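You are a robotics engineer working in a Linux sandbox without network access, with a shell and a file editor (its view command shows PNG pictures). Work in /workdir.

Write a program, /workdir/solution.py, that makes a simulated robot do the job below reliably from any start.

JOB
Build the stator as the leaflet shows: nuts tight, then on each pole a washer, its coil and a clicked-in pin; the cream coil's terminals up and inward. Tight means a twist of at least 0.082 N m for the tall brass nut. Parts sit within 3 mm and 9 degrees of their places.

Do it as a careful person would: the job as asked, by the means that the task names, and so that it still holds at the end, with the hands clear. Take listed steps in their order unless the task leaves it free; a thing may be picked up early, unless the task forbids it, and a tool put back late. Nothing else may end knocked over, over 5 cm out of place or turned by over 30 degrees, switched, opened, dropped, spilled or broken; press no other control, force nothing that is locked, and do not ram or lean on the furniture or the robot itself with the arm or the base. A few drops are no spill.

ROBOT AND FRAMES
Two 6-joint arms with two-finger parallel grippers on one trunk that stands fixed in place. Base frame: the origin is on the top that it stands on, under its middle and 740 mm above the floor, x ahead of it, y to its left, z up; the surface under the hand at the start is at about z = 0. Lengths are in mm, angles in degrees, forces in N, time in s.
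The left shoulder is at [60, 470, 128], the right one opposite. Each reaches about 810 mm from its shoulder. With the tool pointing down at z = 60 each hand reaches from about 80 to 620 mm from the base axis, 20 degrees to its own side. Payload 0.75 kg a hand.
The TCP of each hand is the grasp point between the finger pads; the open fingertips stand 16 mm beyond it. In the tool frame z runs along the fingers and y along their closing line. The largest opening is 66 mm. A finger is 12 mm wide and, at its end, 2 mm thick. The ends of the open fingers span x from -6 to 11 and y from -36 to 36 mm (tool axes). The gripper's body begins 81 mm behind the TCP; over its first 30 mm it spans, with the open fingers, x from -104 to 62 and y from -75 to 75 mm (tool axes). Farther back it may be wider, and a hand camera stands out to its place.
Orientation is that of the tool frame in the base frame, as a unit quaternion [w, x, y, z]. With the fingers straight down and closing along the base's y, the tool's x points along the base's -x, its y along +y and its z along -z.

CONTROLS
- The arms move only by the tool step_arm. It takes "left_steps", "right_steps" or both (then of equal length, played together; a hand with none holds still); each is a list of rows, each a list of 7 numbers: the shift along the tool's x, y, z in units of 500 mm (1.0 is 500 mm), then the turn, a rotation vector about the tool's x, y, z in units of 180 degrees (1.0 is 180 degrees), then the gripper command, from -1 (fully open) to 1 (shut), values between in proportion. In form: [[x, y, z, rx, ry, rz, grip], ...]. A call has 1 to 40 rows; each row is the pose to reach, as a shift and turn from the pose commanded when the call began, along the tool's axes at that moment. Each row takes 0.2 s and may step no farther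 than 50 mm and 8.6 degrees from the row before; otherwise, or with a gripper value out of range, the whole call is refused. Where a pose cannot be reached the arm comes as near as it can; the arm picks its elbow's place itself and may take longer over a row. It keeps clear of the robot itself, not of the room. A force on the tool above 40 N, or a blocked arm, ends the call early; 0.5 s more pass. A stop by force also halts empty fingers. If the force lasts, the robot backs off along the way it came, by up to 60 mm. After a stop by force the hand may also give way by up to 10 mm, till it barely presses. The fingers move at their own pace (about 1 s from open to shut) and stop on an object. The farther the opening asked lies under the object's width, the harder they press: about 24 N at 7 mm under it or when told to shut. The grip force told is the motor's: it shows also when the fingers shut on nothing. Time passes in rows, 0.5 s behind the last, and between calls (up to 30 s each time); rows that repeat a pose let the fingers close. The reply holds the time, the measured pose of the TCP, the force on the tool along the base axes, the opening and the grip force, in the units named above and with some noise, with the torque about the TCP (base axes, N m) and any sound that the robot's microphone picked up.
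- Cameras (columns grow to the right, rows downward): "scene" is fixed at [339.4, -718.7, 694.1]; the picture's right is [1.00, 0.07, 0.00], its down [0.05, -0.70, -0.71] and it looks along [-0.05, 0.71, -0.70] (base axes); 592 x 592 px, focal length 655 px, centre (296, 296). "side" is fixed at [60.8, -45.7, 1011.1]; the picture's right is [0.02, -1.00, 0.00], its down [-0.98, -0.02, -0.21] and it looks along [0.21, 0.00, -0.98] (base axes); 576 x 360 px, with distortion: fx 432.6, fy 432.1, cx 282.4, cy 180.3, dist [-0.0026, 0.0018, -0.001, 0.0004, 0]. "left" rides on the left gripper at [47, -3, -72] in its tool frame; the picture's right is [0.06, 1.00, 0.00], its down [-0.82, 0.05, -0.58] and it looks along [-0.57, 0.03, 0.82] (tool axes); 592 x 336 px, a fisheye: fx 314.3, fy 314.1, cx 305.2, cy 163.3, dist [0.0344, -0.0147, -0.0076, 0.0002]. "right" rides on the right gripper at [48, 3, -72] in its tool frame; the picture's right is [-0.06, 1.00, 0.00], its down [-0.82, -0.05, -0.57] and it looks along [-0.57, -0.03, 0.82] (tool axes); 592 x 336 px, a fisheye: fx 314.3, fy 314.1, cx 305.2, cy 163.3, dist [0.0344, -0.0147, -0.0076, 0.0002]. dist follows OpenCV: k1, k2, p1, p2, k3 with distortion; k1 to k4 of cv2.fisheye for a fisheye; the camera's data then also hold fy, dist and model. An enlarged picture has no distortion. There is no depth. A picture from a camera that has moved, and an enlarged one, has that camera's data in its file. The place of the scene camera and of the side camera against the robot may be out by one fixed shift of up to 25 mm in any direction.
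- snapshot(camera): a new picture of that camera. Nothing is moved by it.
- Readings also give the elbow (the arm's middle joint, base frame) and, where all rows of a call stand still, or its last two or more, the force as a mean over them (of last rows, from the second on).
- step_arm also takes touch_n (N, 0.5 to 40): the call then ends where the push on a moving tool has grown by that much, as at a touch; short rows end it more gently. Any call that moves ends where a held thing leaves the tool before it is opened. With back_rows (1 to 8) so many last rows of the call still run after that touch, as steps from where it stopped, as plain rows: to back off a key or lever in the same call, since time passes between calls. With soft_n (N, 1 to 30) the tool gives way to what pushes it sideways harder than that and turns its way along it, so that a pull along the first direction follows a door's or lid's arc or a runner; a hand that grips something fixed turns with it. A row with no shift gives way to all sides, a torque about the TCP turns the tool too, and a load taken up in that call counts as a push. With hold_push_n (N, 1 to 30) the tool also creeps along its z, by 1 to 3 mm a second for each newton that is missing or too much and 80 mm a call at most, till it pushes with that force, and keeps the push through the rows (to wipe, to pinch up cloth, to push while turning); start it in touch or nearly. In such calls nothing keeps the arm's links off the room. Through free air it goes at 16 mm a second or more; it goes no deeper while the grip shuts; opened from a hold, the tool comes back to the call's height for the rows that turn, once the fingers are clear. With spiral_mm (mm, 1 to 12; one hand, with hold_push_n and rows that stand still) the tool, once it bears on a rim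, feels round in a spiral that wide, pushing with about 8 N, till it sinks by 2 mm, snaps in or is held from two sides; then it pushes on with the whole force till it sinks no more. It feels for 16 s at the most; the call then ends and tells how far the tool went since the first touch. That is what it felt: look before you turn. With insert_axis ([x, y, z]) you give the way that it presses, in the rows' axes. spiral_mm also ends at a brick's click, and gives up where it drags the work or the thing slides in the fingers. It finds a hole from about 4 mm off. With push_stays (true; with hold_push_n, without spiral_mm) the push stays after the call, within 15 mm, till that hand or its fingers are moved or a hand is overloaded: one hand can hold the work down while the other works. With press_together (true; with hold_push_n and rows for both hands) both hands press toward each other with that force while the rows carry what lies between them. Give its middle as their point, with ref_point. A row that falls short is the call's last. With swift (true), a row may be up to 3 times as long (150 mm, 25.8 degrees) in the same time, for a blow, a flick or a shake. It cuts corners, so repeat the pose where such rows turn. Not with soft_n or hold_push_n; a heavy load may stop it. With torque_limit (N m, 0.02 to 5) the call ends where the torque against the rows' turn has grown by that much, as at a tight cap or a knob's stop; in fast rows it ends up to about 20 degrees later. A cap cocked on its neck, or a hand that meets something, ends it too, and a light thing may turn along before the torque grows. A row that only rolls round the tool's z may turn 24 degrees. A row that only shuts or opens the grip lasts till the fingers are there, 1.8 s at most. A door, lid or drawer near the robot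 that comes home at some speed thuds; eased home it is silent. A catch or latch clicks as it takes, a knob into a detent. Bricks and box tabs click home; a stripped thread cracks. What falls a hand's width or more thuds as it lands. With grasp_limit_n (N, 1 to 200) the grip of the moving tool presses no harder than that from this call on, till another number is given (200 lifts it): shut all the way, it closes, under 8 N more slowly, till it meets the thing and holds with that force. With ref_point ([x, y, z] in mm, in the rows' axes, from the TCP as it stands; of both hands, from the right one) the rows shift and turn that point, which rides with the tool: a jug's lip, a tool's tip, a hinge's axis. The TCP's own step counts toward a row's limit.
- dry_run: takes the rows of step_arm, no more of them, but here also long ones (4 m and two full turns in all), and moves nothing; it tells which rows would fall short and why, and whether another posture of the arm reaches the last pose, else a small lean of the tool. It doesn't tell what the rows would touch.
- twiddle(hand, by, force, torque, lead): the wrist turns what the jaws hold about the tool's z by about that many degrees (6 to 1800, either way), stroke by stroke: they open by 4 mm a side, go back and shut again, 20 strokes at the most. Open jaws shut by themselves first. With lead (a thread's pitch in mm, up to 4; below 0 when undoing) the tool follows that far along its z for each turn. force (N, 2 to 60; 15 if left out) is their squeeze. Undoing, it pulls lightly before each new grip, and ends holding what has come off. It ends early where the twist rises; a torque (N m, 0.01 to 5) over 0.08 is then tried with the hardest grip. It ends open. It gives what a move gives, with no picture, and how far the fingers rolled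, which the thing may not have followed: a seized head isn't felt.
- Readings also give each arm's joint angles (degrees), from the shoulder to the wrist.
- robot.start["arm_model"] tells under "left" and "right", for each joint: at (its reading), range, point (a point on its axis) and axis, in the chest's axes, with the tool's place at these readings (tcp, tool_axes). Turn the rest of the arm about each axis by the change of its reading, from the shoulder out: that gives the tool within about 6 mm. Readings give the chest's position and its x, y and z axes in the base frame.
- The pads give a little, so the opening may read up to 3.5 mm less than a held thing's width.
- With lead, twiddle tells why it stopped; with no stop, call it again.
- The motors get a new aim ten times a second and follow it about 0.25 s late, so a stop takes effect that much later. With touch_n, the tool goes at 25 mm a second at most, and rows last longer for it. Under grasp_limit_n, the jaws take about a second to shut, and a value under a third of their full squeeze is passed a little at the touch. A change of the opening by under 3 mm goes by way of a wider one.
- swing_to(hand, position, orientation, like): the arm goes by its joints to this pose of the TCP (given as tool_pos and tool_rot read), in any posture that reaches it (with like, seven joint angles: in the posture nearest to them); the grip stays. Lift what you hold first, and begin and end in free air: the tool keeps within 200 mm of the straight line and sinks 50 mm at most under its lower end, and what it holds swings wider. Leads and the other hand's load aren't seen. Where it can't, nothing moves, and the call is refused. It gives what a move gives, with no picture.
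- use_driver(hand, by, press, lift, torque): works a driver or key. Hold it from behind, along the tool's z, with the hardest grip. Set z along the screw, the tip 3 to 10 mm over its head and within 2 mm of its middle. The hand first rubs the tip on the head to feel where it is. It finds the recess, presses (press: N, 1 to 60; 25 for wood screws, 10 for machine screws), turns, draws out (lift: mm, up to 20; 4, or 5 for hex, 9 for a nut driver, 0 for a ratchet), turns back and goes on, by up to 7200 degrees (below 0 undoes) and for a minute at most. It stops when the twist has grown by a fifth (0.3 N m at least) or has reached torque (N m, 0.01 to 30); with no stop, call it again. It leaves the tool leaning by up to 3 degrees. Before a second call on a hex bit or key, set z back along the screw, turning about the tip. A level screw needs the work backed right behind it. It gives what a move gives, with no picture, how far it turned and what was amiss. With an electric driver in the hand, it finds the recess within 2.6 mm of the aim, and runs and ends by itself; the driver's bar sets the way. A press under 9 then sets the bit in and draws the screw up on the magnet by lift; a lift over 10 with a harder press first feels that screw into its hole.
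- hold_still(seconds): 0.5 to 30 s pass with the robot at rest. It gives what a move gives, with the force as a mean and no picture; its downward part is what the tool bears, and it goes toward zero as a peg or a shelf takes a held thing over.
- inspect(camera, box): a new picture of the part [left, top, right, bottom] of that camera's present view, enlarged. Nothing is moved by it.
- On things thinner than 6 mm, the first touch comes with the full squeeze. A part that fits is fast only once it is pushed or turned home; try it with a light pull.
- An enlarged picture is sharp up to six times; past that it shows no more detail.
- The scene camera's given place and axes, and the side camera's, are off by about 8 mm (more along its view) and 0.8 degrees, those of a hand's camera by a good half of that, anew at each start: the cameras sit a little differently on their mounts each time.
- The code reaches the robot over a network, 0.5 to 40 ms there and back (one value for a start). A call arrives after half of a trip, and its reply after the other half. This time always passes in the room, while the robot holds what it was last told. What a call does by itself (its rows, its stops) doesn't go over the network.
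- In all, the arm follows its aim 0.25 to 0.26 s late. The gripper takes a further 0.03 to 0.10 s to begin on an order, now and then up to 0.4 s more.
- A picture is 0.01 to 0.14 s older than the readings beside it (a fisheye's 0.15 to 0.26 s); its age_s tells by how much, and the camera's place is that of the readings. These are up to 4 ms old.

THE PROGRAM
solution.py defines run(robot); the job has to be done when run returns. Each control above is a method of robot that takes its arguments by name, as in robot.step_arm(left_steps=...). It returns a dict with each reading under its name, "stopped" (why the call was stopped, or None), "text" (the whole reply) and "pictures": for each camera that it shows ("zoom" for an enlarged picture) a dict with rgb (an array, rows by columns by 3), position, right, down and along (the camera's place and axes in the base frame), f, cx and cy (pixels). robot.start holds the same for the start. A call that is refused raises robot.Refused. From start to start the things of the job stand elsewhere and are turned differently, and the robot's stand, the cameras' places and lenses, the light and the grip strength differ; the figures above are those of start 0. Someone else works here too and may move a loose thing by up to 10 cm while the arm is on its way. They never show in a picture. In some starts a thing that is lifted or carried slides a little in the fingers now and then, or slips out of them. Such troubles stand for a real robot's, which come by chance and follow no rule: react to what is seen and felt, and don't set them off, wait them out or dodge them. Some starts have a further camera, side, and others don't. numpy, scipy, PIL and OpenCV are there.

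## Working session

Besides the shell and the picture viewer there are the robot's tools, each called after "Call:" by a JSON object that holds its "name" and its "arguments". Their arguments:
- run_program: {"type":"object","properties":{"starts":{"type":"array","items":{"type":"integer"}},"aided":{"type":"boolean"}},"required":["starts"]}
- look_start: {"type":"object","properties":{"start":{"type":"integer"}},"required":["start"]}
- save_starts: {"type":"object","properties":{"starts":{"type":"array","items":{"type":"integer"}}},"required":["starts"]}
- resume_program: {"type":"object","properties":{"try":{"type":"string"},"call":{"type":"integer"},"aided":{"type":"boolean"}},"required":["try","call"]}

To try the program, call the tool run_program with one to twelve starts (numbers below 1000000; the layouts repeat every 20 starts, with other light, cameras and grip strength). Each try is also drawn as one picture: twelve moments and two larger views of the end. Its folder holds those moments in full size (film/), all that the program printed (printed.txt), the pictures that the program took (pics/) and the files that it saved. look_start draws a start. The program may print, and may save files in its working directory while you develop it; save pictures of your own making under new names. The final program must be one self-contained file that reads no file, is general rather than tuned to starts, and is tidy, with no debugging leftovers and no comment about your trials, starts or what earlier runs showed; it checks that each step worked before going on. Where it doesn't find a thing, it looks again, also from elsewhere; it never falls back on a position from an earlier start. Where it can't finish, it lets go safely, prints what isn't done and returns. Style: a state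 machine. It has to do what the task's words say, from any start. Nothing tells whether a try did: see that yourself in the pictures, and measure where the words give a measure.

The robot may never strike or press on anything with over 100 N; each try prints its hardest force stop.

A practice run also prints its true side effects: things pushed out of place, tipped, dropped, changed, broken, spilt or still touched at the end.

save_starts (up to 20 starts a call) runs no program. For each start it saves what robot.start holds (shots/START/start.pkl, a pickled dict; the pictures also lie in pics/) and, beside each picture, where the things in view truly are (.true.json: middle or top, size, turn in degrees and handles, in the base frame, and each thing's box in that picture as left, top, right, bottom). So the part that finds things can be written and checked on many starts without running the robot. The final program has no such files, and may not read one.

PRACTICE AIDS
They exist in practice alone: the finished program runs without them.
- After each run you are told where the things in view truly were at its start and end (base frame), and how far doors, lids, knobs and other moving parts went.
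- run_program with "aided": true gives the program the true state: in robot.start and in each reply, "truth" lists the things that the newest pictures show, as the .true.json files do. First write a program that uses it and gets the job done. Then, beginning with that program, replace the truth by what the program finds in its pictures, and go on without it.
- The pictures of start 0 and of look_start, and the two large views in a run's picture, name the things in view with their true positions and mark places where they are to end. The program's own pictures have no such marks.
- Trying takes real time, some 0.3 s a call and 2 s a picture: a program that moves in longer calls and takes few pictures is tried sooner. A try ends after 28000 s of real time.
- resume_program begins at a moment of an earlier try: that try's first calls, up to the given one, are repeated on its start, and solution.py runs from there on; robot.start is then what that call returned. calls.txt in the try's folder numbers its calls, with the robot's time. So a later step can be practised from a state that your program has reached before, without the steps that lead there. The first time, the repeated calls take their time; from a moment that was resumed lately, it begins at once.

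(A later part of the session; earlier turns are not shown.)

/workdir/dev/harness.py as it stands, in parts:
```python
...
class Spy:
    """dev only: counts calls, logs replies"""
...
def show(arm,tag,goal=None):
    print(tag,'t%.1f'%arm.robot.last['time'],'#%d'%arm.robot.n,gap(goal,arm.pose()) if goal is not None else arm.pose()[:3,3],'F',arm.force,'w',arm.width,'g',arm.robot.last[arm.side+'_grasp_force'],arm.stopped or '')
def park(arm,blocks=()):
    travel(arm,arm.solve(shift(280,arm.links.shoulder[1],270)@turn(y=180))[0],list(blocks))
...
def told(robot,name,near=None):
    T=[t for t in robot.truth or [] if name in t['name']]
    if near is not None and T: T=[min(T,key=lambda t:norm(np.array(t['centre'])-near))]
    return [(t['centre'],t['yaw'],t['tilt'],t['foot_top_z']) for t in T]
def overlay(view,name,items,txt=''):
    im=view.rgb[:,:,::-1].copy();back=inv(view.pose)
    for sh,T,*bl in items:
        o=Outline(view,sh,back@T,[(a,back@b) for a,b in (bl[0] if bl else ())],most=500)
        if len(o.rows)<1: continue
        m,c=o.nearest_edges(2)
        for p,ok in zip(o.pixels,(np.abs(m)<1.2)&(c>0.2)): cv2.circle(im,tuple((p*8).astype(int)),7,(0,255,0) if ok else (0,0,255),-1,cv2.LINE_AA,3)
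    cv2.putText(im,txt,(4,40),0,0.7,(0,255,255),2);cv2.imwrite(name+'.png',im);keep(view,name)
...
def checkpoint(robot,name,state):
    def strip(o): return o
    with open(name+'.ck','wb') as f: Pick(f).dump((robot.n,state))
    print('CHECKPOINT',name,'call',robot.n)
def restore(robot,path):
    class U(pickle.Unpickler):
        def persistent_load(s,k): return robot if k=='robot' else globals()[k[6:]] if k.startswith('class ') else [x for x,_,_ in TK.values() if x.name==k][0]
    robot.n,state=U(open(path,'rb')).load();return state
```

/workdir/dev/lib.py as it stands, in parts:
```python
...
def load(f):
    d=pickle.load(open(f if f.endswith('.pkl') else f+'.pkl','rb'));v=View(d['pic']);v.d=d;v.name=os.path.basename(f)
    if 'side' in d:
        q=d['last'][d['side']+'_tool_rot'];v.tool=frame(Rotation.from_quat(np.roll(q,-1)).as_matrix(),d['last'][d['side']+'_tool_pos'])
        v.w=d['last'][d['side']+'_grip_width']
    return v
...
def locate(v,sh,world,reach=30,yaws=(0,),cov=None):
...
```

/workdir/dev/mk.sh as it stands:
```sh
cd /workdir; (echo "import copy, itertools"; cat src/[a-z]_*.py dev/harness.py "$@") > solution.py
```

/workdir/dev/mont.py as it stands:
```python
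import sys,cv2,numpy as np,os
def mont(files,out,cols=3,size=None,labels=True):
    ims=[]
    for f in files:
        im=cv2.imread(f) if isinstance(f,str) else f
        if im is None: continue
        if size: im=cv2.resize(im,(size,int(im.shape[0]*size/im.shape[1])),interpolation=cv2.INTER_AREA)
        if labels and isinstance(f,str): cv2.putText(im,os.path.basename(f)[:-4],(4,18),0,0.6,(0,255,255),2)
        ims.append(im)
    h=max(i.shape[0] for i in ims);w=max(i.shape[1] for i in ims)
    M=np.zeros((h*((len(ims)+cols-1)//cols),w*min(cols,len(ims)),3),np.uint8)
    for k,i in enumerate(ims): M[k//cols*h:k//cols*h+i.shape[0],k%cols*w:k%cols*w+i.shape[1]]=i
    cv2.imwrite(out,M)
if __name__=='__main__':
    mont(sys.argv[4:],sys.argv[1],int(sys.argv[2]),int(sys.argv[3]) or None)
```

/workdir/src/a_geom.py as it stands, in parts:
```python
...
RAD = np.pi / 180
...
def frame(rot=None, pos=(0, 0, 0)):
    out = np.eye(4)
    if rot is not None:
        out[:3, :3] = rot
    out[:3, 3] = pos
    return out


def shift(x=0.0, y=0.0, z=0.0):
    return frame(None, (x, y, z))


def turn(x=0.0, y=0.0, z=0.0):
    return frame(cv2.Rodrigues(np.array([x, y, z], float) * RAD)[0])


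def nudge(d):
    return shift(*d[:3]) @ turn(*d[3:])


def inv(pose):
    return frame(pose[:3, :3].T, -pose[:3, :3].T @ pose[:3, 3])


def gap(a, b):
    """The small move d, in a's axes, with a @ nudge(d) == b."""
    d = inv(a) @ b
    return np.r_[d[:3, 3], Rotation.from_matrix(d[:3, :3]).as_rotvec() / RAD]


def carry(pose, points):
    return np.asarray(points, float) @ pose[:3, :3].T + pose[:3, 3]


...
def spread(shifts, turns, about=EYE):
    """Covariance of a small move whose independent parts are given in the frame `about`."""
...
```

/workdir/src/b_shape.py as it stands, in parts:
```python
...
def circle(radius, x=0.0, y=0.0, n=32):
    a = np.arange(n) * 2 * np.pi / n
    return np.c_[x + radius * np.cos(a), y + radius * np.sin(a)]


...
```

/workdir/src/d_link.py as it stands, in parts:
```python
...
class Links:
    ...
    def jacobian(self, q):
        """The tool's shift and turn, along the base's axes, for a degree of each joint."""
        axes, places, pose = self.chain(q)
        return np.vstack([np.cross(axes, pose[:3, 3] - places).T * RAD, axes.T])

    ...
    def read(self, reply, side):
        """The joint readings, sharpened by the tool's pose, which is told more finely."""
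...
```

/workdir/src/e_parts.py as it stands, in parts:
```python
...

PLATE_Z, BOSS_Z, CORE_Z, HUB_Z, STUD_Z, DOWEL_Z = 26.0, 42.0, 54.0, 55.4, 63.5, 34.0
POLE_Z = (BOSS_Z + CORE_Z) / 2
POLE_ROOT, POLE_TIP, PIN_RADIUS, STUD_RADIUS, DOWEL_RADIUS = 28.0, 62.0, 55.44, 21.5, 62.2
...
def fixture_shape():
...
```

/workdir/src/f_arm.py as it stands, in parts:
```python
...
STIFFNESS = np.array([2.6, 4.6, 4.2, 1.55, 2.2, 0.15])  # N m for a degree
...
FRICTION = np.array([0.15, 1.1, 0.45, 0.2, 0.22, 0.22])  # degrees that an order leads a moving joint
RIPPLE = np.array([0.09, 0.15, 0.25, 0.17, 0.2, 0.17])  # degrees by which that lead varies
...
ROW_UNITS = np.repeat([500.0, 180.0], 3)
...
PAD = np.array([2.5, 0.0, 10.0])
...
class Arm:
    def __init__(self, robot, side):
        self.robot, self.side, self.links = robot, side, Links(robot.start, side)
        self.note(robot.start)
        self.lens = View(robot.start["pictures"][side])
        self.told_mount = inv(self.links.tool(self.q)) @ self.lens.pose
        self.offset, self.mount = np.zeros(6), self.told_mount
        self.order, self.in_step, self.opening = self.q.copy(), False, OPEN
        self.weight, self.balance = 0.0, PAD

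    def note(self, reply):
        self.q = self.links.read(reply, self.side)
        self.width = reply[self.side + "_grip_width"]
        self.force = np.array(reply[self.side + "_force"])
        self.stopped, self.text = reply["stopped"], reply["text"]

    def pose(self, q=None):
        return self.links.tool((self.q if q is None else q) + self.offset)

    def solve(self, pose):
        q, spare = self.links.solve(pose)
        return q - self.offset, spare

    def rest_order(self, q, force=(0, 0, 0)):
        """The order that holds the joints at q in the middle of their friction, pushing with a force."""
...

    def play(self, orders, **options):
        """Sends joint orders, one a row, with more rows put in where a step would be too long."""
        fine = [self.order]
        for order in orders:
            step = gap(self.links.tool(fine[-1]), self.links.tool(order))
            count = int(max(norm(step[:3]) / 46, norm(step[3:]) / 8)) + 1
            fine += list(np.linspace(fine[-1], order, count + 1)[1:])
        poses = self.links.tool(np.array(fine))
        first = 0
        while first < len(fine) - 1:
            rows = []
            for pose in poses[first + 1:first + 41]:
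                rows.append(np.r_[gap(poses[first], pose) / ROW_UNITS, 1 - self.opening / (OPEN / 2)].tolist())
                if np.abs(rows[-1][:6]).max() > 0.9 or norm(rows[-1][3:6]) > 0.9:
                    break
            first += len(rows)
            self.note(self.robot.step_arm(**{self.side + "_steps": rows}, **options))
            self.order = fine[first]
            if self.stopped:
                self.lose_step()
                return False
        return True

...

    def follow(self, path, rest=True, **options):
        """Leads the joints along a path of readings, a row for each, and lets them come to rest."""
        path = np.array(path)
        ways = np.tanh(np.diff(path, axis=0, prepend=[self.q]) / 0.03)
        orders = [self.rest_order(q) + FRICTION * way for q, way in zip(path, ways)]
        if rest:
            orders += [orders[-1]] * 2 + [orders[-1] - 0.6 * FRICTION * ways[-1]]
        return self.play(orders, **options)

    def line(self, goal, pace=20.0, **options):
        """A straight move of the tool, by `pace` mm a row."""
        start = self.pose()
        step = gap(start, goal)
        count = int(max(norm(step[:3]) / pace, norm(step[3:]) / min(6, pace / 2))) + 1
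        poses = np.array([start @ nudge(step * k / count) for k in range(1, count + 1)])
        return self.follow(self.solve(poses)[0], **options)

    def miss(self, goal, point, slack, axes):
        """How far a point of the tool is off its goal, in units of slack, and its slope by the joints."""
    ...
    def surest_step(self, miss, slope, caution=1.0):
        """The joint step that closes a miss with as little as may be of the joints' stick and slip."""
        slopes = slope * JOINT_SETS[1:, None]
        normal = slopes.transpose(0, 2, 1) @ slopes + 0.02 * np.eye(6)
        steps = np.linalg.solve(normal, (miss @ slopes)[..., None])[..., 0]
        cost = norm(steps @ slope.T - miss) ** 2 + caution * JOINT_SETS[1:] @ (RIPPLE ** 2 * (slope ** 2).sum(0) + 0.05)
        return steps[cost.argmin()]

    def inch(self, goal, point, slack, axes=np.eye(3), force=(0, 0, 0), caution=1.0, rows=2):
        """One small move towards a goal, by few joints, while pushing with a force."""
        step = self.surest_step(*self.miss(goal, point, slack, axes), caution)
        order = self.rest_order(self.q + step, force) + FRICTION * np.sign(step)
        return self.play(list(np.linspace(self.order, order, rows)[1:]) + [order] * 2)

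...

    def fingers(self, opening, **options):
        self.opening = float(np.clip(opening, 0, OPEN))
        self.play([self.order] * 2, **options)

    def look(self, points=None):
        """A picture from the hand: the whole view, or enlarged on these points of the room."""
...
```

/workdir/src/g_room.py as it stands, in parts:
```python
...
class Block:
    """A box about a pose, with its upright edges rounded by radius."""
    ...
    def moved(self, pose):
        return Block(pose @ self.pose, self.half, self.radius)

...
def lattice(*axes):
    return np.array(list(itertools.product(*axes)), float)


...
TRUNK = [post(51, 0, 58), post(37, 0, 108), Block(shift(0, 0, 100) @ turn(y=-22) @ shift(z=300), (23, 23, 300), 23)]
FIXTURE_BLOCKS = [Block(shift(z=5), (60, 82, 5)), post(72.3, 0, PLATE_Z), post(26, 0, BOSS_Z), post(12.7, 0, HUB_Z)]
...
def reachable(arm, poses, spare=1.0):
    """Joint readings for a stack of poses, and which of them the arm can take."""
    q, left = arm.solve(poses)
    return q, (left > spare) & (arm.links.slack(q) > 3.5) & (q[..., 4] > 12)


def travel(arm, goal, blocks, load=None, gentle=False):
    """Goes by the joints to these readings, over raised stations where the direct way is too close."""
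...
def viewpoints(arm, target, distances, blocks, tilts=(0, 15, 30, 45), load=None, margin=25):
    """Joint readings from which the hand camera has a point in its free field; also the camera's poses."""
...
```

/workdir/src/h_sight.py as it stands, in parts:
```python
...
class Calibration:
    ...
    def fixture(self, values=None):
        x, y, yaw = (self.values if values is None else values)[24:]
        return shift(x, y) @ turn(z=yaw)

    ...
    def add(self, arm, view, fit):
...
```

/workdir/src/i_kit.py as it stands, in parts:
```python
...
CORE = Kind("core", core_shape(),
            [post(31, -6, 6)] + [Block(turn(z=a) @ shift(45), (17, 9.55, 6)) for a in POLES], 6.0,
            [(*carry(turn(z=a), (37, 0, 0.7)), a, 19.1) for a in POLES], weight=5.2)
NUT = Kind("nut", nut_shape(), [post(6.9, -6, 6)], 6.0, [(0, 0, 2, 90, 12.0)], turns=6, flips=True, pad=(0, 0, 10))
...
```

```bash
cd /workdir; cat > dev/exp_rep.py <<'E'
def run(robot):
    robot=Spy(robot)
    A=Arm(robot,'right');park(Arm(robot,'left'))
    q0=A.solve(shift(330,-70,150)@turn(z=55)@turn(y=180))[0];travel(A,q0,[]);log=[]
    def go(orders,tag,x=0): A.play(list(orders));log.append((tag,x,A.order.copy(),A.q.copy(),robot.last['time'],A.force))
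    r=A.rest_order(q0);b=np.array([.8,2.5,1.8,1.5,1.5,1.5])
    for sg in (1,-1):
        for k in range(6):
            e=r+sg*FRICTION
            go([e-sg*(b+FRICTION)]*3+[e-sg*b*f for f in (.6,.4,.2,0,0,0)],'rep%d'%sg)
        for k in range(8): go([A.order]*3,'edge%d'%sg)
    for k in range(8): go([A.rest_order(A.q)]*3,'mid')
    for n in (1,2):
      for sg in (1,-1):
        for a in (0,.2,.2,.4,.4,.6,.6,.8,.8,1.2,1.2):
            r=A.rest_order(A.q);go([r+sg*(FRICTION+a)]*n+[r+sg*a*.3]*2,'pulse%d_%d'%(n,sg),a)
    r=A.rest_order(A.q)
    for rep in range(2):
      for sg in (1,-1):
        for k in range(26): go([r+sg*(FRICTION+0.1*k-1.25)]*2,'ramp%d_%d'%(rep,sg))
    pickle.dump((log,q0,A.rest_order(q0)),open('log.pkl','wb'))
E
sh dev/mk.sh dev/exp_rep.py; cat > dev/t17.py <<'E'
import pickle,numpy as np,cv2,sys
np.set_printoptions(precision=2,suppress=True,linewidth=200)
log,q0,r0=pickle.load(open(sys.argv[1]+'/log.pkl','rb'));p=q0
img=np.full((400,1800,3),255,np.uint8)
for t,x,o,q,tm,F in log:
    if t.startswith('pulse'): print(t,x,q-p)
    elif not t.startswith('ramp'): print(t,q-q0)
    p=q
for t,c in (('ramp0_1',(255,0,0)),('ramp0_-1',(0,0,255)),('ramp1_1',(255,160,0)),('ramp1_-1',(0,160,255))):
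    O=np.array([l[2] for l in log if l[0]==t]);Q=np.array([l[3] for l in log if l[0]==t])
    if t=='ramp0_1': m=Q.mean(0)
    for j in range(6):
        pts=np.c_[150+300*j+(Q[:,j]-m[j])*90,200-(O[:,j]-Q[:,j]-(r0-q0)[j])*110].astype(int)
        cv2.polylines(img,[pts],False,c);[cv2.circle(img,tuple(p),2,c) for p in pts]
cv2.line(img,(0,200),(1800,200),(0,0,0));cv2.imwrite('pics/a.png',img)
E
```

```text
(no output)
```

Call:
{"name": "run_program", "arguments": {"starts": [0], "aided": true}}

```text
start 0: the program ran to its end; ended at 216 s after 188 calls; force stops 0; side effects: none; picture: runs/012_start0/film.png
truly, at the start (base frame, mm): five-pole core middle [424.0, 154.0, 6.0], turned -114.0 degrees; red pole washer middle [288.0, -194.0, 19.0], turned -86.0 degrees; cream source coil middle [180.0, -41.0, 18.0], turned -53.0 degrees; red pole washer middle [290.0, -226.0, 19.0], turned -86.0 degrees; copper lighting coil middle [218.0, 130.0, 15.0], turned 35.0 degrees; red pole washer middle [292.0, -258.0, 19.0], turned -86.0 degrees; green charging coil middle [245.0, 286.0, 15.0], turned 74.0 degrees; red pole washer middle [295.0, -290.0, 19.0], turned -86.0 degrees; green charging coil middle [463.0, 28.0, 15.0], turned 13.0 degrees; red pole washer middle [297.0, -322.0, 19.0], turned -86.0 degrees; copper lighting coil middle [211.0, 29.0, 15.0], turned -79.0 degrees; black pickup middle [78.0, -301.0, 14.0], turned 126.0 degrees; tall brass nut middle [462.0, -31.0, 6.0], turned 74.0 degrees; tall brass nut middle [395.0, -393.0, 6.0], turned 136.0 degrees; yellow locking pin middle [259.0, -71.0, 11.0], turned -61.0 degrees; yellow locking pin middle [272.0, 55.0, 11.0], turned 102.0 degrees
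truly, at the end (base frame, mm): five-pole core middle [424.0, 154.0, 6.0], turned -114.0 degrees; red pole washer middle [288.0, -194.0, 19.0], turned -86.0 degrees; cream source coil middle [180.0, -41.0, 18.0], turned -53.0 degrees; red pole washer middle [290.0, -226.0, 19.0], turned -86.0 degrees; copper lighting coil middle [218.0, 130.0, 15.0], turned 35.0 degrees; red pole washer middle [292.0, -258.0, 19.0], turned -86.0 degrees; green charging coil middle [245.0, 286.0, 15.0], turned 74.0 degrees; red pole washer middle [295.0, -290.0, 19.0], turned -86.0 degrees; green charging coil middle [463.0, 28.0, 15.0], turned 13.0 degrees; red pole washer middle [297.0, -322.0, 19.0], turned -86.0 degrees; copper lighting coil middle [211.0, 29.0, 15.0], turned -79.0 degrees; black pickup middle [78.0, -301.0, 14.0], turned 126.0 degrees; tall brass nut middle [462.0, -31.0, 6.0], turned 74.0 degrees; tall brass nut middle [395.0, -393.0, 6.0], turned 136.0 degrees; yellow locking pin middle [259.0, -71.0, 11.0], turned -61.0 degrees; yellow locking pin middle [272.0, 55.0, 11.0], turned 102.0 degrees
```

```bash
cd /workdir; python3 dev/t17.py runs/012_start0
```

```text
rep1 [ 0.02 -0.06  0.36  0.11 -0.11  0.03]
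rep1 [ 0.12 -0.01  0.17 -0.18 -0.03 -0.04]
rep1 [0.   0.05 0.15 0.12 0.16 0.22]
rep1 [ 0.    0.07 -0.03  0.1  -0.    0.14]
rep1 [ 0.12 -0.38  0.58  0.02 -0.18 -0.15]
rep1 [ 0.06  0.09 -0.36  0.2   0.26  0.02]
edge1 [ 0.08  0.15 -0.35  0.19  0.29  0.02]
edge1 [ 0.1   0.14 -0.25  0.2   0.28  0.03]
edge1 [ 0.11  0.16 -0.22  0.21  0.28  0.03]
edge1 [ 0.12  0.17 -0.16  0.2   0.26  0.03]
edge1 [ 0.12  0.19 -0.14  0.2   0.27  0.03]
edge1 [ 0.12  0.23 -0.15  0.2   0.29  0.  ]
edge1 [ 0.13  0.25 -0.13  0.21  0.29  0.01]
edge1 [ 0.14  0.24 -0.07  0.2   0.29  0.01]
rep-1 [-0.06  0.18 -0.45  0.03  0.07 -0.35]
rep-1 [ 0.04 -0.14  0.16 -0.09 -0.41  0.09]
rep-1 [-0.02 -0.16  0.26 -0.29 -0.1  -0.17]
rep-1 [-0.06 -0.21 -0.06 -0.2  -0.24 -0.16]
rep-1 [ 0.02 -0.22  0.24 -0.19 -0.44 -0.06]
rep-1 [ 0.04 -0.18  0.02 -0.07 -0.12  0.11]
edge-1 [ 0.03 -0.2  -0.06 -0.06 -0.15  0.11]
edge-1 [ 0.03 -0.23 -0.15 -0.1  -0.12  0.11]
edge-1 [ 0.02 -0.27 -0.18 -0.09 -0.14  0.11]
edge-1 [ 0.04 -0.32 -0.24 -0.1  -0.13  0.12]
edge-1 [ 0.03 -0.35 -0.27 -0.11 -0.15  0.11]
edge-1 [ 0.   -0.36 -0.33 -0.1  -0.11  0.11]
edge-1 [-0.   -0.42 -0.32 -0.1  -0.12  0.1 ]
edge-1 [ 0.   -0.47 -0.35 -0.11 -0.12  0.11]
mid [-0.02 -0.47 -0.36 -0.1  -0.23  0.14]
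mid [-0.01 -0.49 -0.35 -0.09 -0.22  0.14]
mid [-0.05 -0.52 -0.34 -0.07 -0.14  0.13]
mid [-0.04 -0.53 -0.35 -0.08 -0.15  0.13]
mid [-0.04 -0.55 -0.36 -0.08 -0.15  0.13]
mid [-0.05 -0.53 -0.44 -0.08  0.08  0.13]
mid [-0.08 -0.54 -0.47 -0.01  0.05  0.12]
mid [-0.08 -0.53 -0.52 -0.01  0.08  0.12]
pulse1_1 0 [ 0.02 -0.03  0.05  0.03 -0.12  0.  ]
pulse1_1 0.2 [ 0.06 -0.    0.03  0.09  0.14  0.01]
pulse1_1 0.2 [-0.02 -0.01  0.01  0.18  0.31 -0.01]
pulse1_1 0.4 [0.07 0.03 0.06 0.09 0.23 0.09]
pulse1_1 0.4 [0.27 0.   0.51 0.2  0.13 0.17]
pulse1_1 0.6 [ 0.4  -0.03  0.54  0.1   0.22  0.32]
pulse1_1 0.6 [0.37 0.04 0.3  0.09 0.28 0.32]
pulse1_1 0.8 [0.24 0.09 0.48 0.3  0.29 0.18]
pulse1_1 0.8 [0.4  0.11 0.6  0.34 0.28 0.42]
pulse1_1 1.2 [0.58 0.09 1.2  0.45 0.03 0.68]
pulse1_1 1.2 [0.58 0.23 1.03 0.52 0.41 0.52]
pulse1_-1 0 [ 0.01 -0.03  0.07 -0.08 -0.11  0.  ]
pulse1_-1 0.2 [-0.02  0.01 -0.1  -0.24 -0.    0.  ]
pulse1_-1 0.2 [-0.16 -0.03 -0.21 -0.09 -0.02 -0.02]
pulse1_-1 0.4 [-0.15 -0.08  0.02 -0.39 -0.37 -0.08]
pulse1_-1 0.4 [-0.31 -0.01 -0.41 -0.15 -0.12 -0.21]
pulse1_-1 0.6 [-0.39 -0.14 -0.12 -0.34 -0.38 -0.29]
pulse1_-1 0.6 [-0.36 -0.37 -0.01 -0.18 -0.33 -0.3 ]
pulse1_-1 0.8 [-0.3  -0.59 -0.06 -0.51 -0.59 -0.43]
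pulse1_-1 0.8 [-0.33 -0.22 -0.23 -0.38 -0.31 -0.37]
pulse1_-1 1.2 [-0.45 -0.2  -1.   -0.81 -0.48 -0.4 ]
pulse1_-1 1.2 [-0.41 -0.22 -1.17 -0.38 -0.27 -0.42]
pulse2_1 0 [ 0.1   0.02  0.12 -0.04  0.1   0.1 ]
pulse2_1 0.2 [ 0.21  0.21 -0.34  0.    0.37  0.2 ]
pulse2_1 0.2 [ 0.19  0.17 -0.02 -0.02  0.29  0.08]
pulse2_1 0.4 [0.38 0.42 0.17 0.12 0.35 0.32]
pulse2_1 0.4 [0.34 0.29 0.15 0.14 0.45 0.21]
pulse2_1 0.6 [0.27 0.35 0.54 0.16 0.29 0.18]
pulse2_1 0.6 [0.28 0.42 0.61 0.13 0.23 0.25]
pulse2_1 0.8 [0.28 0.66 0.54 0.32 0.67 0.27]
pulse2_1 0.8 [0.06 0.52 0.92 0.35 0.11 0.01]
pulse2_1 1.2 [0.52 1.1  0.72 0.5  0.91 0.78]
pulse2_1 1.2 [0.69 0.35 1.58 0.23 0.4  0.58]
pulse2_-1 0 [-0.1  -0.48  0.32 -0.12 -0.18 -0.08]
pulse2_-1 0.2 [-0.19 -0.5   0.06 -0.19 -0.32 -0.19]
pulse2_-1 0.2 [-0.22 -0.38 -0.01 -0.14 -0.32 -0.11]
pulse2_-1 0.4 [-0.41 -0.51  0.03 -0.27 -0.58 -0.28]
pulse2_-1 0.4 [-0.39 -0.43 -0.1  -0.18 -0.49 -0.31]
pulse2_-1 0.6 [-0.35 -0.54 -0.36 -0.23 -0.52 -0.29]
pulse2_-1 0.6 [-0.16 -0.48 -0.55 -0.18 -0.39 -0.21]
pulse2_-1 0.8 [-0.2  -0.78 -0.5  -0.5  -0.31 -0.19]
pulse2_-1 0.8 [-0.18 -0.98 -0.37 -0.4  -0.4  -0.53]
pulse2_-1 1.2 [-0.63 -1.45 -0.03 -0.52 -0.74 -0.48]
pulse2_-1 1.2 [-0.52 -1.44 -0.37 -0.71 -0.57 -0.54]
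```

View /workdir/pics/a.png

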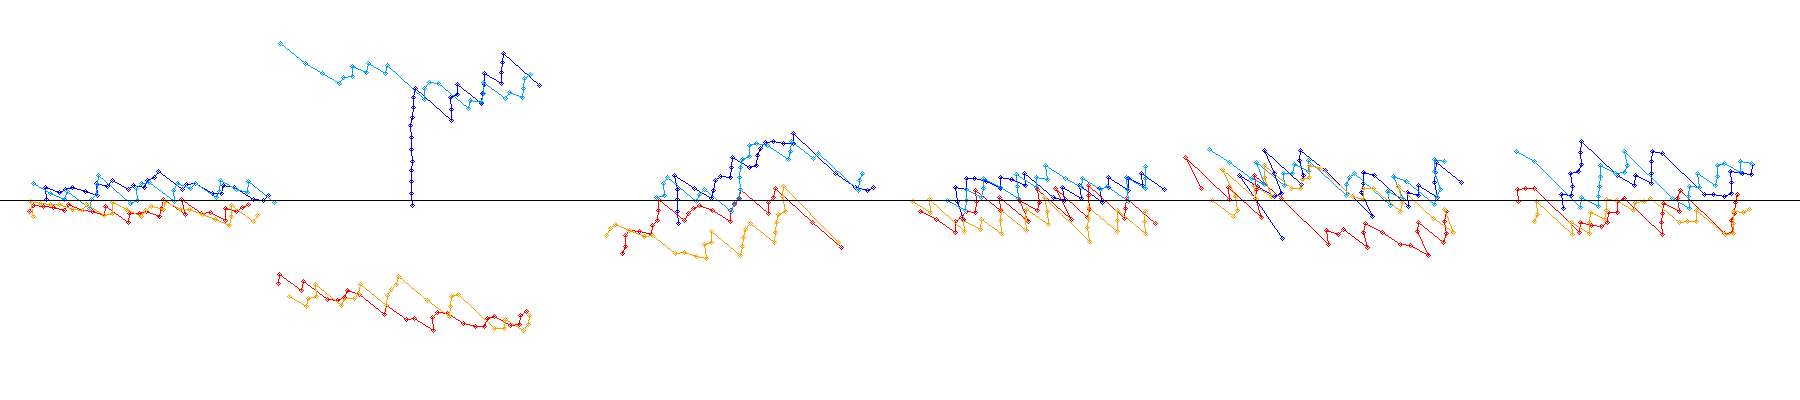

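```bash
cd /workdir; cat > dev/t16.py <<'E'
exec(open('/workdir/dev/lib.py').read())
calls=pickle.load(open('/workdir/runs/008_start0/calls.pkl','rb'))
start=pickle.load(open('/workdir/shots/0/start.pkl','rb'))
class R: pass
r=R();r.start=start;A=Arm(r,'right');L=A.links
cmd=None;q=A.q;k=0;X=[];Y=[];Js=[];N=[]
for n,name,args,rep in calls:
    if name=='swing_to' and args['hand']=='right':
        cmd=frame(Rotation.from_quat(np.roll(args['orientation'],-1)).as_matrix(),args['position'])
    elif name=='step_arm' and 'right_steps' in args:
        cmd=cmd@nudge(np.array(args['right_steps'][-1][:6])*ROW_UNITS)
    elif name!='hold_still': continue
    q2=L.read(rep,'right');o=L.solve(cmd)[0];J=L.jacobian(q2)
    tau=J.T@np.r_[np.array(rep['right_force'])/1000/RAD,rep['right_moment']]
    if 36<n<170: X.append(o-A.rest_order(q2));Y.append(-tau);Js.append(J);N.append((n,name[:4]))
    q=q2
X=np.array(X);Y=np.array(Y)
for j in range(6):
    c=np.polyfit(Y[:,j],X[:,j],1);print(j,1/c[0],c[1],np.std(X[:,j]-np.polyval(c,Y[:,j])),np.polyfit(X[:,j],Y[:,j],1))
E=Y/STIFFNESS-X
print(np.corrcoef(E.T))
C=np.einsum('nij,nj->ni',np.array(Js),E);print(C.std(0));print(np.corrcoef(C.T))
for n,x,y,c in list(zip(N,X,Y,C))[:24]: print(n,x,y/STIFFNESS,c[:3])
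print(calls[60][3]['text'])
E
python3 dev/t16.py
```

```text
0 -51.84364373740781 0.007401144898921586 0.04280124877965565 [-0.74 -0.  ]
1 1.9514996680494872 0.20362431781709914 0.5032716459999806 [ 0.33 -0.24]
2 8.535389998881614 0.06387510120003641 0.19725577251342985 [ 1.41 -0.22]
3 3.0576683535454507 0.035169931649363446 0.14379696499280348 [ 0.14 -0.  ]
4 7.116117569651791 -0.0016536324970436301 0.21019824201230625 [ 0.59 -0.03]
5 0.7634736928346473 0.023713648802848483 0.1599607354981701 [0.03 0.  ]
[[ 1.    0.01 -0.04  0.19 -0.05  0.04]
 [ 0.01  1.    0.08 -0.02  0.59  0.01]
 [-0.04  0.08  1.   -0.13 -0.13 -0.04]
 [ 0.19 -0.02 -0.13  1.    0.11 -0.29]
 [-0.05  0.59 -0.13  0.11  1.   -0.  ]
 [ 0.04  0.01 -0.04 -0.29 -0.    1.  ]]
[1.18 1.32 4.87 0.62 0.42 0.22]
[[ 1.    0.06  0.41  0.41 -0.58 -0.38]
 [ 0.06  1.    0.59  0.72 -0.56  0.25]
 [ 0.41  0.59  1.    0.96 -0.92 -0.01]
 [ 0.41  0.72  0.96  1.   -0.91 -0.  ]
 [-0.58 -0.56 -0.92 -0.91  1.   -0.  ]
 [-0.38  0.25 -0.01 -0.   -0.    1.  ]]
(37, 'step') [-0.   -0.    0.03  0.02  0.1   0.15] [ 0.09 -0.06 -0.03  0.03 -0.02 -0.14] [-0.39  1.12  0.83]
(38, 'step') [-0.03  0.02  0.02 -0.03  0.11 -0.05] [-0.17  0.01 -0.   -0.1   0.01 -0.16] [ 1.36 -0.35  0.27]
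(39, 'step') [ 0.02  0.01  0.   -0.06 -0.01 -0.01] [ 0.13 -0.11  0.03  0.05  0.11 -0.13] [-1.29  0.21  0.67]
(40, 'step') [-0.03  0.02 -0.02 -0.11  0.22  0.05] [0.09 0.02 0.08 0.08 0.12 0.13] [-1.44  0.71 -0.69]
(41, 'step') [-0.02 -0.02  0.02  0.01 -0.2   0.07] [ 0.15 -0.   -0.    0.1  -0.04  0.17] [-1.64  0.54 -0.22]
(42, 'step') [-0.02  0.01  0.01  0.19 -0.1  -0.14] [-0.05 -0.03 -0.13 -0.06 -0.12 -0.  ] [1.31 0.15 1.32]
(43, 'step') [-0.01  0.01  0.01 -0.01  0.02 -0.15] [0.05 0.03 0.08 0.06 0.11 0.1 ] [-0.82 -0.24 -0.6 ]
(44, 'hold') [ 0.01  0.06 -0.   -0.07  0.05 -0.14] [ 0.03 -0.05  0.01  0.01  0.07 -0.34] [-0.4   0.11  0.78]
(45, 'step') [ 0.02  0.54 -0.2   0.06 -0.21 -0.07] [ 0.08 -0.05 -0.23  0.04 -0.34 -0.06] [0.02 0.9  5.65]
(46, 'step') [-0.01  0.03  0.    0.1  -0.12  0.01] [ 0.01 -0.13 -0.16  0.01 -0.13  0.07] [0.48 0.61 2.39]
(47, 'step') [-0.    1.11  0.09 -0.16  0.18  0.11] [ 0.08  0.18  0.02  0.04 -0.14 -0.2 ] [-0.25  2.2   9.05]
(48, 'step') [ 0.02  1.01  0.03  0.27  0.2  -0.04] [ 0.08 -0.08 -0.25  0.06 -0.31  0.06] [ 1.93  2.64 11.63]
(49, 'step') [-0.02 -0.04  0.27 -0.05 -0.38 -0.03] [-0.16 -0.1  -0.35 -0.08 -0.46  0.08] [2.75 1.55 3.97]
(50, 'step') [ 0.   -0.1   0.67 -0.28 -0.12  0.5 ] [-0.02  0.07  0.3  -0.02  0.42  0.26] [-0.76 -0.02  0.31]
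(51, 'step') [ 0.02 -0.1   0.28 -0.01  0.13  0.3 ] [-0.1   0.17  0.39 -0.03  0.46  0.22] [ 0.07 -2.09 -3.16]
(52, 'step') [-0.   -1.25 -0.44 -0.1   0.12 -0.01] [ 0.11 -0.31 -0.24  0.04 -0.1  -0.07] [-1.45  0.55 -9.73]
(53, 'step') [ 0.02 -0.12  0.05 -0.04  0.32  0.4 ] [-0.16 -0.03  0.04 -0.07  0.14  0.32] [ 1.79 -0.44 -0.75]
(54, 'step') [-0.01 -0.13  0.02  0.24  0.57  0.1 ] [-0.01  0.04  0.09  0.    0.13  0.19] [ 1.36  0.53 -1.83]
(55, 'step') [ 0.03  1.05  0.    0.26  0.11 -0.08] [ 0.06  0.03 -0.05  0.06 -0.14 -0.03] [1.11 0.92 9.68]
(56, 'step') [-0.01 -0.05  0.02  0.09 -0.2   0.14] [-0.07 -0.16 -0.28 -0.04 -0.28 -0.14] [1.75 0.73 2.77]
(57, 'hold') [ 0.04 -0.04  0.2   0.05 -0.32  0.15] [ 0.06 -0.15 -0.19  0.05 -0.14  0.19] [0.39 0.98 3.09]
(58, 'step') [-0.01 -0.32 -0.06  0.01  0.18  0.04] [ 0.02  0.04  0.19 -0.02  0.24 -0.18] [-0.75 -0.78 -4.76]
(59, 'step') [ 0.07  0.48  0.17 -0.05  0.12  0.1 ] [ 0.12  0.17  0.31  0.    0.3  -0.04] [-1.2  -0.58  1.89]
(60, 'step') [ 0.02  0.   -0.02  0.12  0.05  0.04] [-0.05 -0.2  -0.27 -0.01 -0.2  -0.05] [2.07 1.12 3.4 ]
time: 128.8
left_tool_pos: [279.1, 470.6, 270.8]
left_tool_rot: [0.005, 0.012, 1.0, -0.001]
left_force: [0.4, -0.5, 0.7]
left_mean force: [0.46, -0.32, 0.05]
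left_moment: [-0.02, 0.01, 0.01]
left_grip_width: 65.9
left_grasp_force: 0.0
left_joint angles: [-0.3, -26.2, 0.0, 107.2, 0.1, 98.5, -1.7]
left_elbow: [-19.0, 470.0, 422.9]
right_tool_pos: [335.1, -30.1, 110.3]
right_tool_rot: [-0.105, 0.739, -0.662, -0.069]
right_force: [0.3, 0.7, 0.4]
right_mean force: [-0.14, -0.23, -0.14]
right_moment: [-0.09, 0.06, -0.02]
right_grip_width: 65.9
right_grasp_force: 0.0
right_joint angles: [55.6, 25.3, 0.0, 78.3, 7.0, 63.5, -43.1]
right_elbow: [162.8, -320.0, 374.0]
right joints allow a turn about the tool's z of: [210.0, -130.0]
chest position: [-0.0, -0.1, 128.0]
chest axes: [[1.0, 0.0, 0.0], [0.0, 1.0, 0.0], [0.0, 0.0, 1.0]]
```

```bash
cd /workdir; python3 - <<'E'
s=open('src/f_arm.py').read()
s=s.replace("        self.weight, self.balance = 0.0, PAD\n","        self.weight, self.balance, self.leads = 0.0, PAD, np.array([-FRICTION, FRICTION])\n")
s=s.replace('''        orders = [self.rest_order(q) + FRICTION * way for q, way in zip(path, ways)]
        if rest:
            orders += [orders[-1]] * 2 + [orders[-1] - 0.6 * FRICTION * ways[-1]]
''','''        orders = [self.rest_order(q, force) + self.lead(way) for q, way in zip(path, ways)]
        orders += [orders[-1]] * 2
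        if rest:
            orders.append(self.rest_order(path[-1]) + self.lead(0.3 * ways[-1]))
''')
s=s.replace("def follow(self, path, rest=True, **options):","def follow(self, path, rest=True, force=(0, 0, 0), **options):")
s=s.replace('''    def play(self, orders''','''    def lead(self, way):
        """By how much the orders must lead joints that move this way (-1 to 1; 0 stays)."""
        return self.leads.mean(0) + way * np.diff(self.leads, axis=0)[0] / 2

    def learn_leads(self, way):
        """After a move in free air: the leads that it really took."""
        took = self.order - self.rest_order(self.q)
        for row, sign in zip(self.leads, (-1, 1)):
            row += 0.35 * (took - row) * (way == sign)
            row[:] = np.clip(row, sign * FRICTION - 2.5 * RIPPLE, sign * FRICTION + 2.5 * RIPPLE)

    def play(self, orders''')
a=s.index("    def inch(");b=s.index("    def fingers(")
s=s[:a]+'''    def inch(self, goal, point, slack, axes=np.eye(3), force=(0, 0, 0), caution=1.0, rows=1):
        """A short move towards a goal by few joints, while pushing with a force; tells their ways."""
        step = self.surest_step(*self.miss(goal, point, slack, axes), caution)
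        way = np.sign(step)
        orders = [self.rest_order(self.q + step * k / rows, force) + self.lead(way) for k in range(1, rows + 1)]
        self.play(orders + orders[-1:])
        return way

    def relax(self):
        """Takes the strain off the joints, so that they stay where they are."""
        self.play([self.rest_order(self.q) + self.lead(0)])

    def settle(self, goal, point=PAD, slack=(0.6, 0.6, 0.6, 1, 1, 1), axes=np.eye(3), rounds=12):
        """Inches on until the point lies within slack of its goal; the slack grows a little with each try."""
        for k in range(rounds):
            if np.abs(self.miss(goal, point, slack, axes)[0]).max() < 1 + 0.05 * k:
                return True
            self.learn_leads(self.inch(goal, point, slack, axes, caution=0.15))
            if self.stopped:
                break
        return False

'''+s[b:]
open('src/f_arm.py','w').write(s)
s=open('src/e_parts.py').read()
s=s.replace("PLATE_Z, BOSS_Z, CORE_Z, HUB_Z, STUD_Z, DOWEL_Z = 26.0, 42.0, 54.0, 55.4, 63.5, 34.0","PLATE_Z, BOSS_Z, CORE_Z, HUB_Z, STUD_Z, DOWEL_Z = 25.2, 41.2, 54.0, 54.6, 62.7, 33.2")
s=s.replace("POLE_Z = (BOSS_Z + CORE_Z) / 2","POLE_Z = CORE_Z - 6")
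open('src/e_parts.py','w').write(s)
E
cat > dev/exp_nut.py <<'E'
LEAF=lambda F:Block(shift(F[0,3]+140,0,0)@turn(y=25)@shift(50,0,170),(50,200,170))
def world(F,parts,skip=None): return TRUNK+[b.moved(F) for b in FIXTURE_BLOCKS]+[b for p in parts if p is not skip for b in p.blocks()]+[LEAF(F)]
def choose(A,part,seats,tilt=0,pref=lambda T:0):
    best=None
    for tw in part.kind.twins:
        for g,t,w in zip(part.kind.grips,part.kind.tilts,part.kind.widths):
            if t!=tilt or (part.pose@tw@g)[2,2]>-.5: continue
            for s in seats:
                q,ok=reachable(A,np.array([part.pose@tw@g,shift(z=45)@part.pose@tw@g,s@g,shift(z=30)@s@g]),5)
                c=np.abs(q[:,5]).max()+pref(s@g)
                if ok.all() and (best is None or c<best[0]): best=(c,tw,g,w,s)
    part.pose=part.pose@best[1];return best[2:]
def pick(robot,A,part,G,w,blocks,slack=(.8,.8,.8,1.5,1.5,1.5),tag='p'):
    K=part.kind;A.opening=w+12
    travel(A,A.solve(shift(z=45-min(20,(part.pose@G@shift(z=15))[2,3]))@part.pose@G)[0],blocks)
    c=carry(part.pose,K.corners);v=A.look(np.vstack([c+d for d in lattice((-4,4),(-4,4),[0])]));fit=locate(v,K.shape,[part.pose],spread((2,2,1),(1,1,3)))
    overlay(v,tag+'0',[(K.shape,fit.pose)]);print(K.name,'%.2f'%fit.quality,gap(part.pose,fit.pose));part.pose=fit.pose
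    T=part.pose@G;A.line(T,8);n=robot.n;ok=A.settle(T,slack=slack,axes=T[:3,:3]);show(A,'settled %d %d'%(ok,robot.n-n),T)
    A.relax();A.fingers(0);show(A,'shut',T);held=inv(A.pose())@part.pose
    A.line(shift(z=35)@T,6);return held
def both(robot,A,part,held,F,base,others,target,tag):
    K=part.kind;P=A.pose()@held
    v=A.look(np.vstack([carry(P,K.corners*1.2),target+lattice((-22,22),(-22,22),[0])]));fit=locate(v,K.shape,[P],spread((1,.5,1),(1.5,4,1.5),inv(held)@shift(*PAD)))
    bl=[(K.shape,fit.pose)]+others
    f2=locate(v,base,[F],spread(0.7,0.3,inv(F)@shift(*target)),blockers=bl)
    overlay(v,tag,[(K.shape,fit.pose),(base,f2.pose,bl)]);print('held %.2f'%fit.quality,gap(P,fit.pose),'base %.2f'%f2.quality,f2.count,carry(f2.pose@inv(F),target)-target,gap(F,f2.pose)[3:])
    return inv(A.pose())@fit.pose,f2.pose if f2.quality>.6 else F
def run(robot):
    robot=Spy(robot)
    arms,cal,parts,blocks=restore(robot,'/workdir/runs/011_start0/core.ck');A=arms[0];L=arms[1]
    for a in arms: a.leads=np.array([-FRICTION,FRICTION])
    F=cal.fixture()@shift(z=0.8);core=[p for p in parts if p.kind is CORE][0]
    base=fixture_shape().add(CORE.shape,inv(F)@core.pose)
    for k,i in enumerate((0,1,2)):
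        q,cams=viewpoints(L,F[:3,3]+[0,0,40],[190],world(F,parts),(45,));i=np.argmax(cams[:,:3,3]@[[1,1,0],[-1,0,0],[-.3,1,-1]][k])
        travel(L,q[i],world(F,parts));v=L.look(F[:3,3]+lattice((-70,70),(-70,70),[30]));overlay(v,'f%d'%k,[(base,F)])
    park(L,world(F,parts))
    nut=[p for p in parts if p.kind is NUT][1]
    stud=lambda F:F@turn(z=-72)@shift(STUD_RADIUS,0,60)
    G,w,seat=choose(A,nut,[stud(F)@turn(z=a) for a in range(0,360,30)]);rel=inv(F)@seat
    held=pick(robot,A,nut,G,w,world(F,parts,nut),(.4,.8,.8,1,1,2))
    travel(A,A.solve(shift(z=30)@seat@inv(held))[0],world(F,parts,nut),carry(held,NUT.corners))
    A.line(shift(z=17)@seat@inv(held),5)
    held,F=both(robot,A,nut,held,F,base,[],seat[:3,3],'b0');seat=F@rel;P=held[:3,3];print('held',gap(inv(G),held),P)
    def st(tag): print(tag,'#%d'%robot.n,gap(seat,A.pose()@held),A.force,A.width)
    n=robot.n;print(A.settle(shift(z=11)@seat@inv(held),P,(.5,.5,1.3,1,1,5)),robot.n-n);st('settled')
    for d in (6,4,2):
        A.inch(shift(z=d)@seat@inv(held),P,(.5,.5,1,1,1,5),rows=3);st('inch')
    both(robot,A,nut,held,F,base,[],seat[:3,3],'b1');print(told(robot,'nut'))
    checkpoint(robot,'nut',(arms,cal,parts,F,base,held,seat))
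E
sh dev/mk.sh dev/exp_nut.py
```

```text
(no output)
```

Call:
{"name": "resume_program", "arguments": {"try": "011_start0", "call": 68, "aided": true}}

```text
start 0: the program ran to its end; ended at 192 s after 26 calls; force stops 0; side effects: mg nut1 is still touched; picture: runs/013_start0/film.png
truly, at the start (base frame, mm): five-pole core middle [424.0, 154.0, 6.0], turned -114.0 degrees; red pole washer middle [288.0, -194.0, 19.0], turned -86.0 degrees; cream source coil middle [180.0, -41.0, 18.0], turned -53.0 degrees; red pole washer middle [290.0, -226.0, 19.0], turned -86.0 degrees; copper lighting coil middle [218.0, 130.0, 15.0], turned 35.0 degrees; red pole washer middle [292.0, -258.0, 19.0], turned -86.0 degrees; green charging coil middle [245.0, 286.0, 15.0], turned 74.0 degrees; red pole washer middle [295.0, -290.0, 19.0], turned -86.0 degrees; green charging coil middle [463.0, 28.0, 15.0], turned 13.0 degrees; red pole washer middle [297.0, -322.0, 19.0], turned -86.0 degrees; copper lighting coil middle [211.0, 29.0, 15.0], turned -79.0 degrees; black pickup middle [78.0, -301.0, 14.0], turned 126.0 degrees; tall brass nut middle [462.0, -31.0, 6.0], turned 74.0 degrees; tall brass nut middle [395.0, -393.0, 6.0], turned 136.0 degrees; yellow locking pin middle [259.0, -71.0, 11.0], turned -61.0 degrees; yellow locking pin middle [272.0, 55.0, 11.0], turned 102.0 degrees
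truly, at the end (base frame, mm): five-pole core middle [344.0, -50.0, 48.0], turned -91.0 degrees; red pole washer middle [288.0, -194.0, 19.0], turned -86.0 degrees; cream source coil middle [180.0, -41.0, 18.0], turned -53.0 degrees; red pole washer middle [290.0, -226.0, 19.0], turned -86.0 degrees; copper lighting coil middle [218.0, 130.0, 15.0], turned 35.0 degrees; red pole washer middle [292.0, -258.0, 19.0], turned -86.0 degrees; green charging coil middle [245.0, 286.0, 15.0], turned 74.0 degrees; red pole washer middle [295.0, -290.0, 19.0], turned -86.0 degrees; green charging coil middle [463.0, 28.0, 15.0], turned 13.0 degrees; red pole washer middle [297.0, -322.0, 19.0], turned -86.0 degrees; copper lighting coil middle [211.0, 29.0, 15.0], turned -79.0 degrees; black pickup middle [78.0, -301.0, 14.0], turned 126.0 degrees; tall brass nut middle [462.0, -31.0, 6.0], turned 74.0 degrees; tall brass nut middle [355.0, -71.0, 65.0], turned -163.0 degrees; yellow locking pin middle [259.0, -71.0, 11.0], turned -61.0 degrees; yellow locking pin middle [272.0, 55.0, 11.0], turned 102.0 degrees
nut 0.93 [-1.28  2.58  1.16 -0.03  0.06 -0.31]
settled 1 2 t175.2 #81 [-0.05 -0.06  0.75  0.07  0.23 -0.11] F [-1.3  0.3  1.6] w 23.8 g 0.1 
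shut t177.3 #83 [-0.11  0.3   0.5  -0.1   0.25 -0.19] F [-1.3  0.7 -0.2] w 11.2 g 23.9 
held 0.92 [ 0.15 -0.09 -0.11  0.13 -0.06  0.44] base 0.75 292 [ 0.4   0.12 -0.44] [-0.11 -0.21 -0.06]
held [-0.17 -0.03  0.39 -0.12  0.05  0.25] [-0.03 -0.17 11.61]
True 3
settled #90 [-0.83  0.01 11.64  0.95  0.04  0.  ] [-1.4 -2.5 -1. ] 11.2
inch #91 [-0.   -0.92  8.66  0.98 -0.22 -0.07] [-1.7 -2.   2.2] 11.2
inch #92 [ 0.18 -0.12  5.06  1.39 -0.36 -0.06] [-3.8 -3.8  1.2] 11.2
inch #93 [ 0.13 -0.11  4.97  1.4  -0.3  -0.04] [-0.5 -2.5  7.1] 11.2
held 0.96 [-0.02  0.2  -0.07 -1.08 -0.09 -0.05] base 0.80 221 [-0.17  0.17  0.02] [-0.02 -0.12  0.04]
[([462.0, -31.0, 6.0], 74.0, 0, [0.0, 12.0]), ([355.0, -71.0, 65.0], -163.0, 0, [59.0, 71.0])]
CHECKPOINT nut call 94
```

```bash
cd /workdir; python3 dev/mont.py pics/a.png 3 520 runs/013_start0/{f0,f1,f2,p0,b0,b1}.png
```

```text
(no output)
```

View /workdir/pics/a.png

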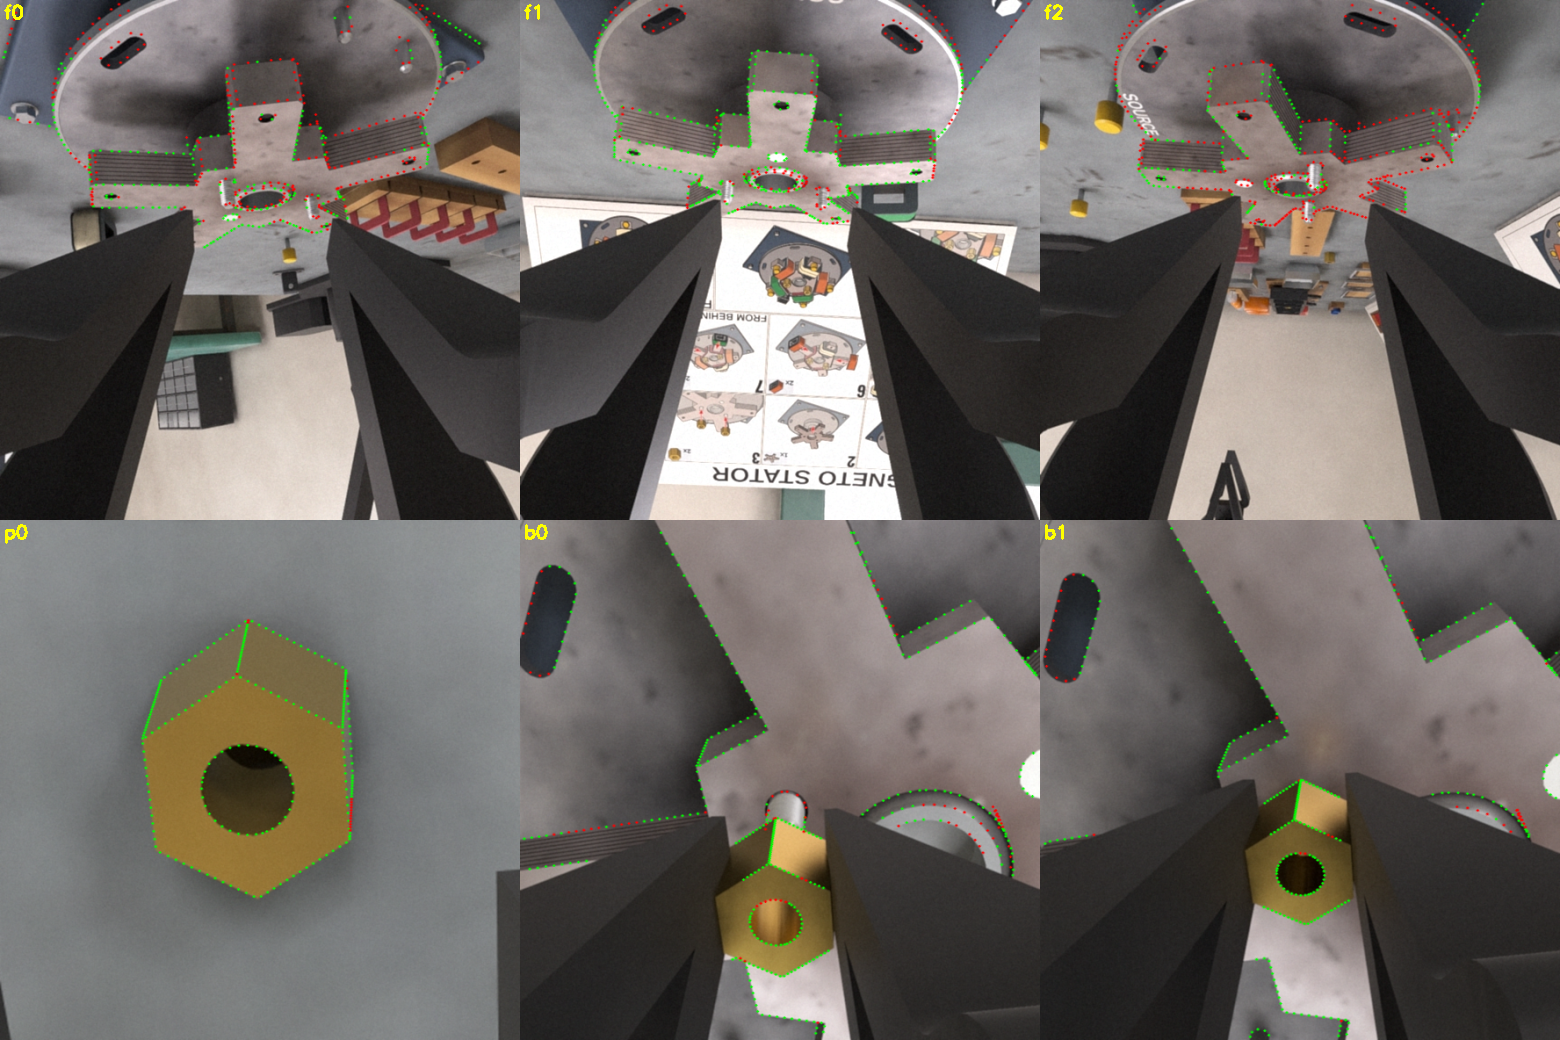

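```bash
cd /workdir; sed -n '1,/^def run/p' dev/exp_nut.py | sed '$d' > dev/common.py; cat > dev/exp_nut2.py <<'E'
def extra(r): return [l for l in r['text'].split('\n') if not l.startswith(('left_','right_','chest','time','truth','right joints','left joints'))]
def run(robot):
    robot=Spy(robot)
    arms,cal,parts,F,base,held,seat=restore(robot,'/workdir/runs/013_start0/nut.ck');A=arms[0]
    def st(tag): print(tag,'#%d t%.0f'%(robot.n,robot.last['time']),gap(seat,A.pose()@held),A.force,A.width,robot.last['right_moment'])
    for k in range(4):
        r=robot.twiddle(hand='right',by=720,lead=1.0,force=20,torque=0.12);A.note(r);st('tw');print(extra(r),r['stopped'],[k for k in r if not k.startswith(('left','right'))] if k==0 else '')
        P=A.pose()@held;v=A.look(carry(P,NUT.corners*2));fit=locate(v,NUT.shape,[shift(z=z)@seat@turn(z=a) for a in (0,15,30,45) for z in (1,4)],spread((.5,.5,1.5),(1,1,8)))
        overlay(v,'t%d'%k,[(NUT.shape,fit.pose)]);print(fit.quality,gap(seat,fit.pose),told(robot,'nut',seat[:3,3]))
        if r['stopped']: break
    checkpoint(robot,'nut',(arms,cal,parts,F,base,held,seat))
E
sh dev/mk.sh dev/common.py dev/exp_nut2.py
```

```text
(no output)
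```

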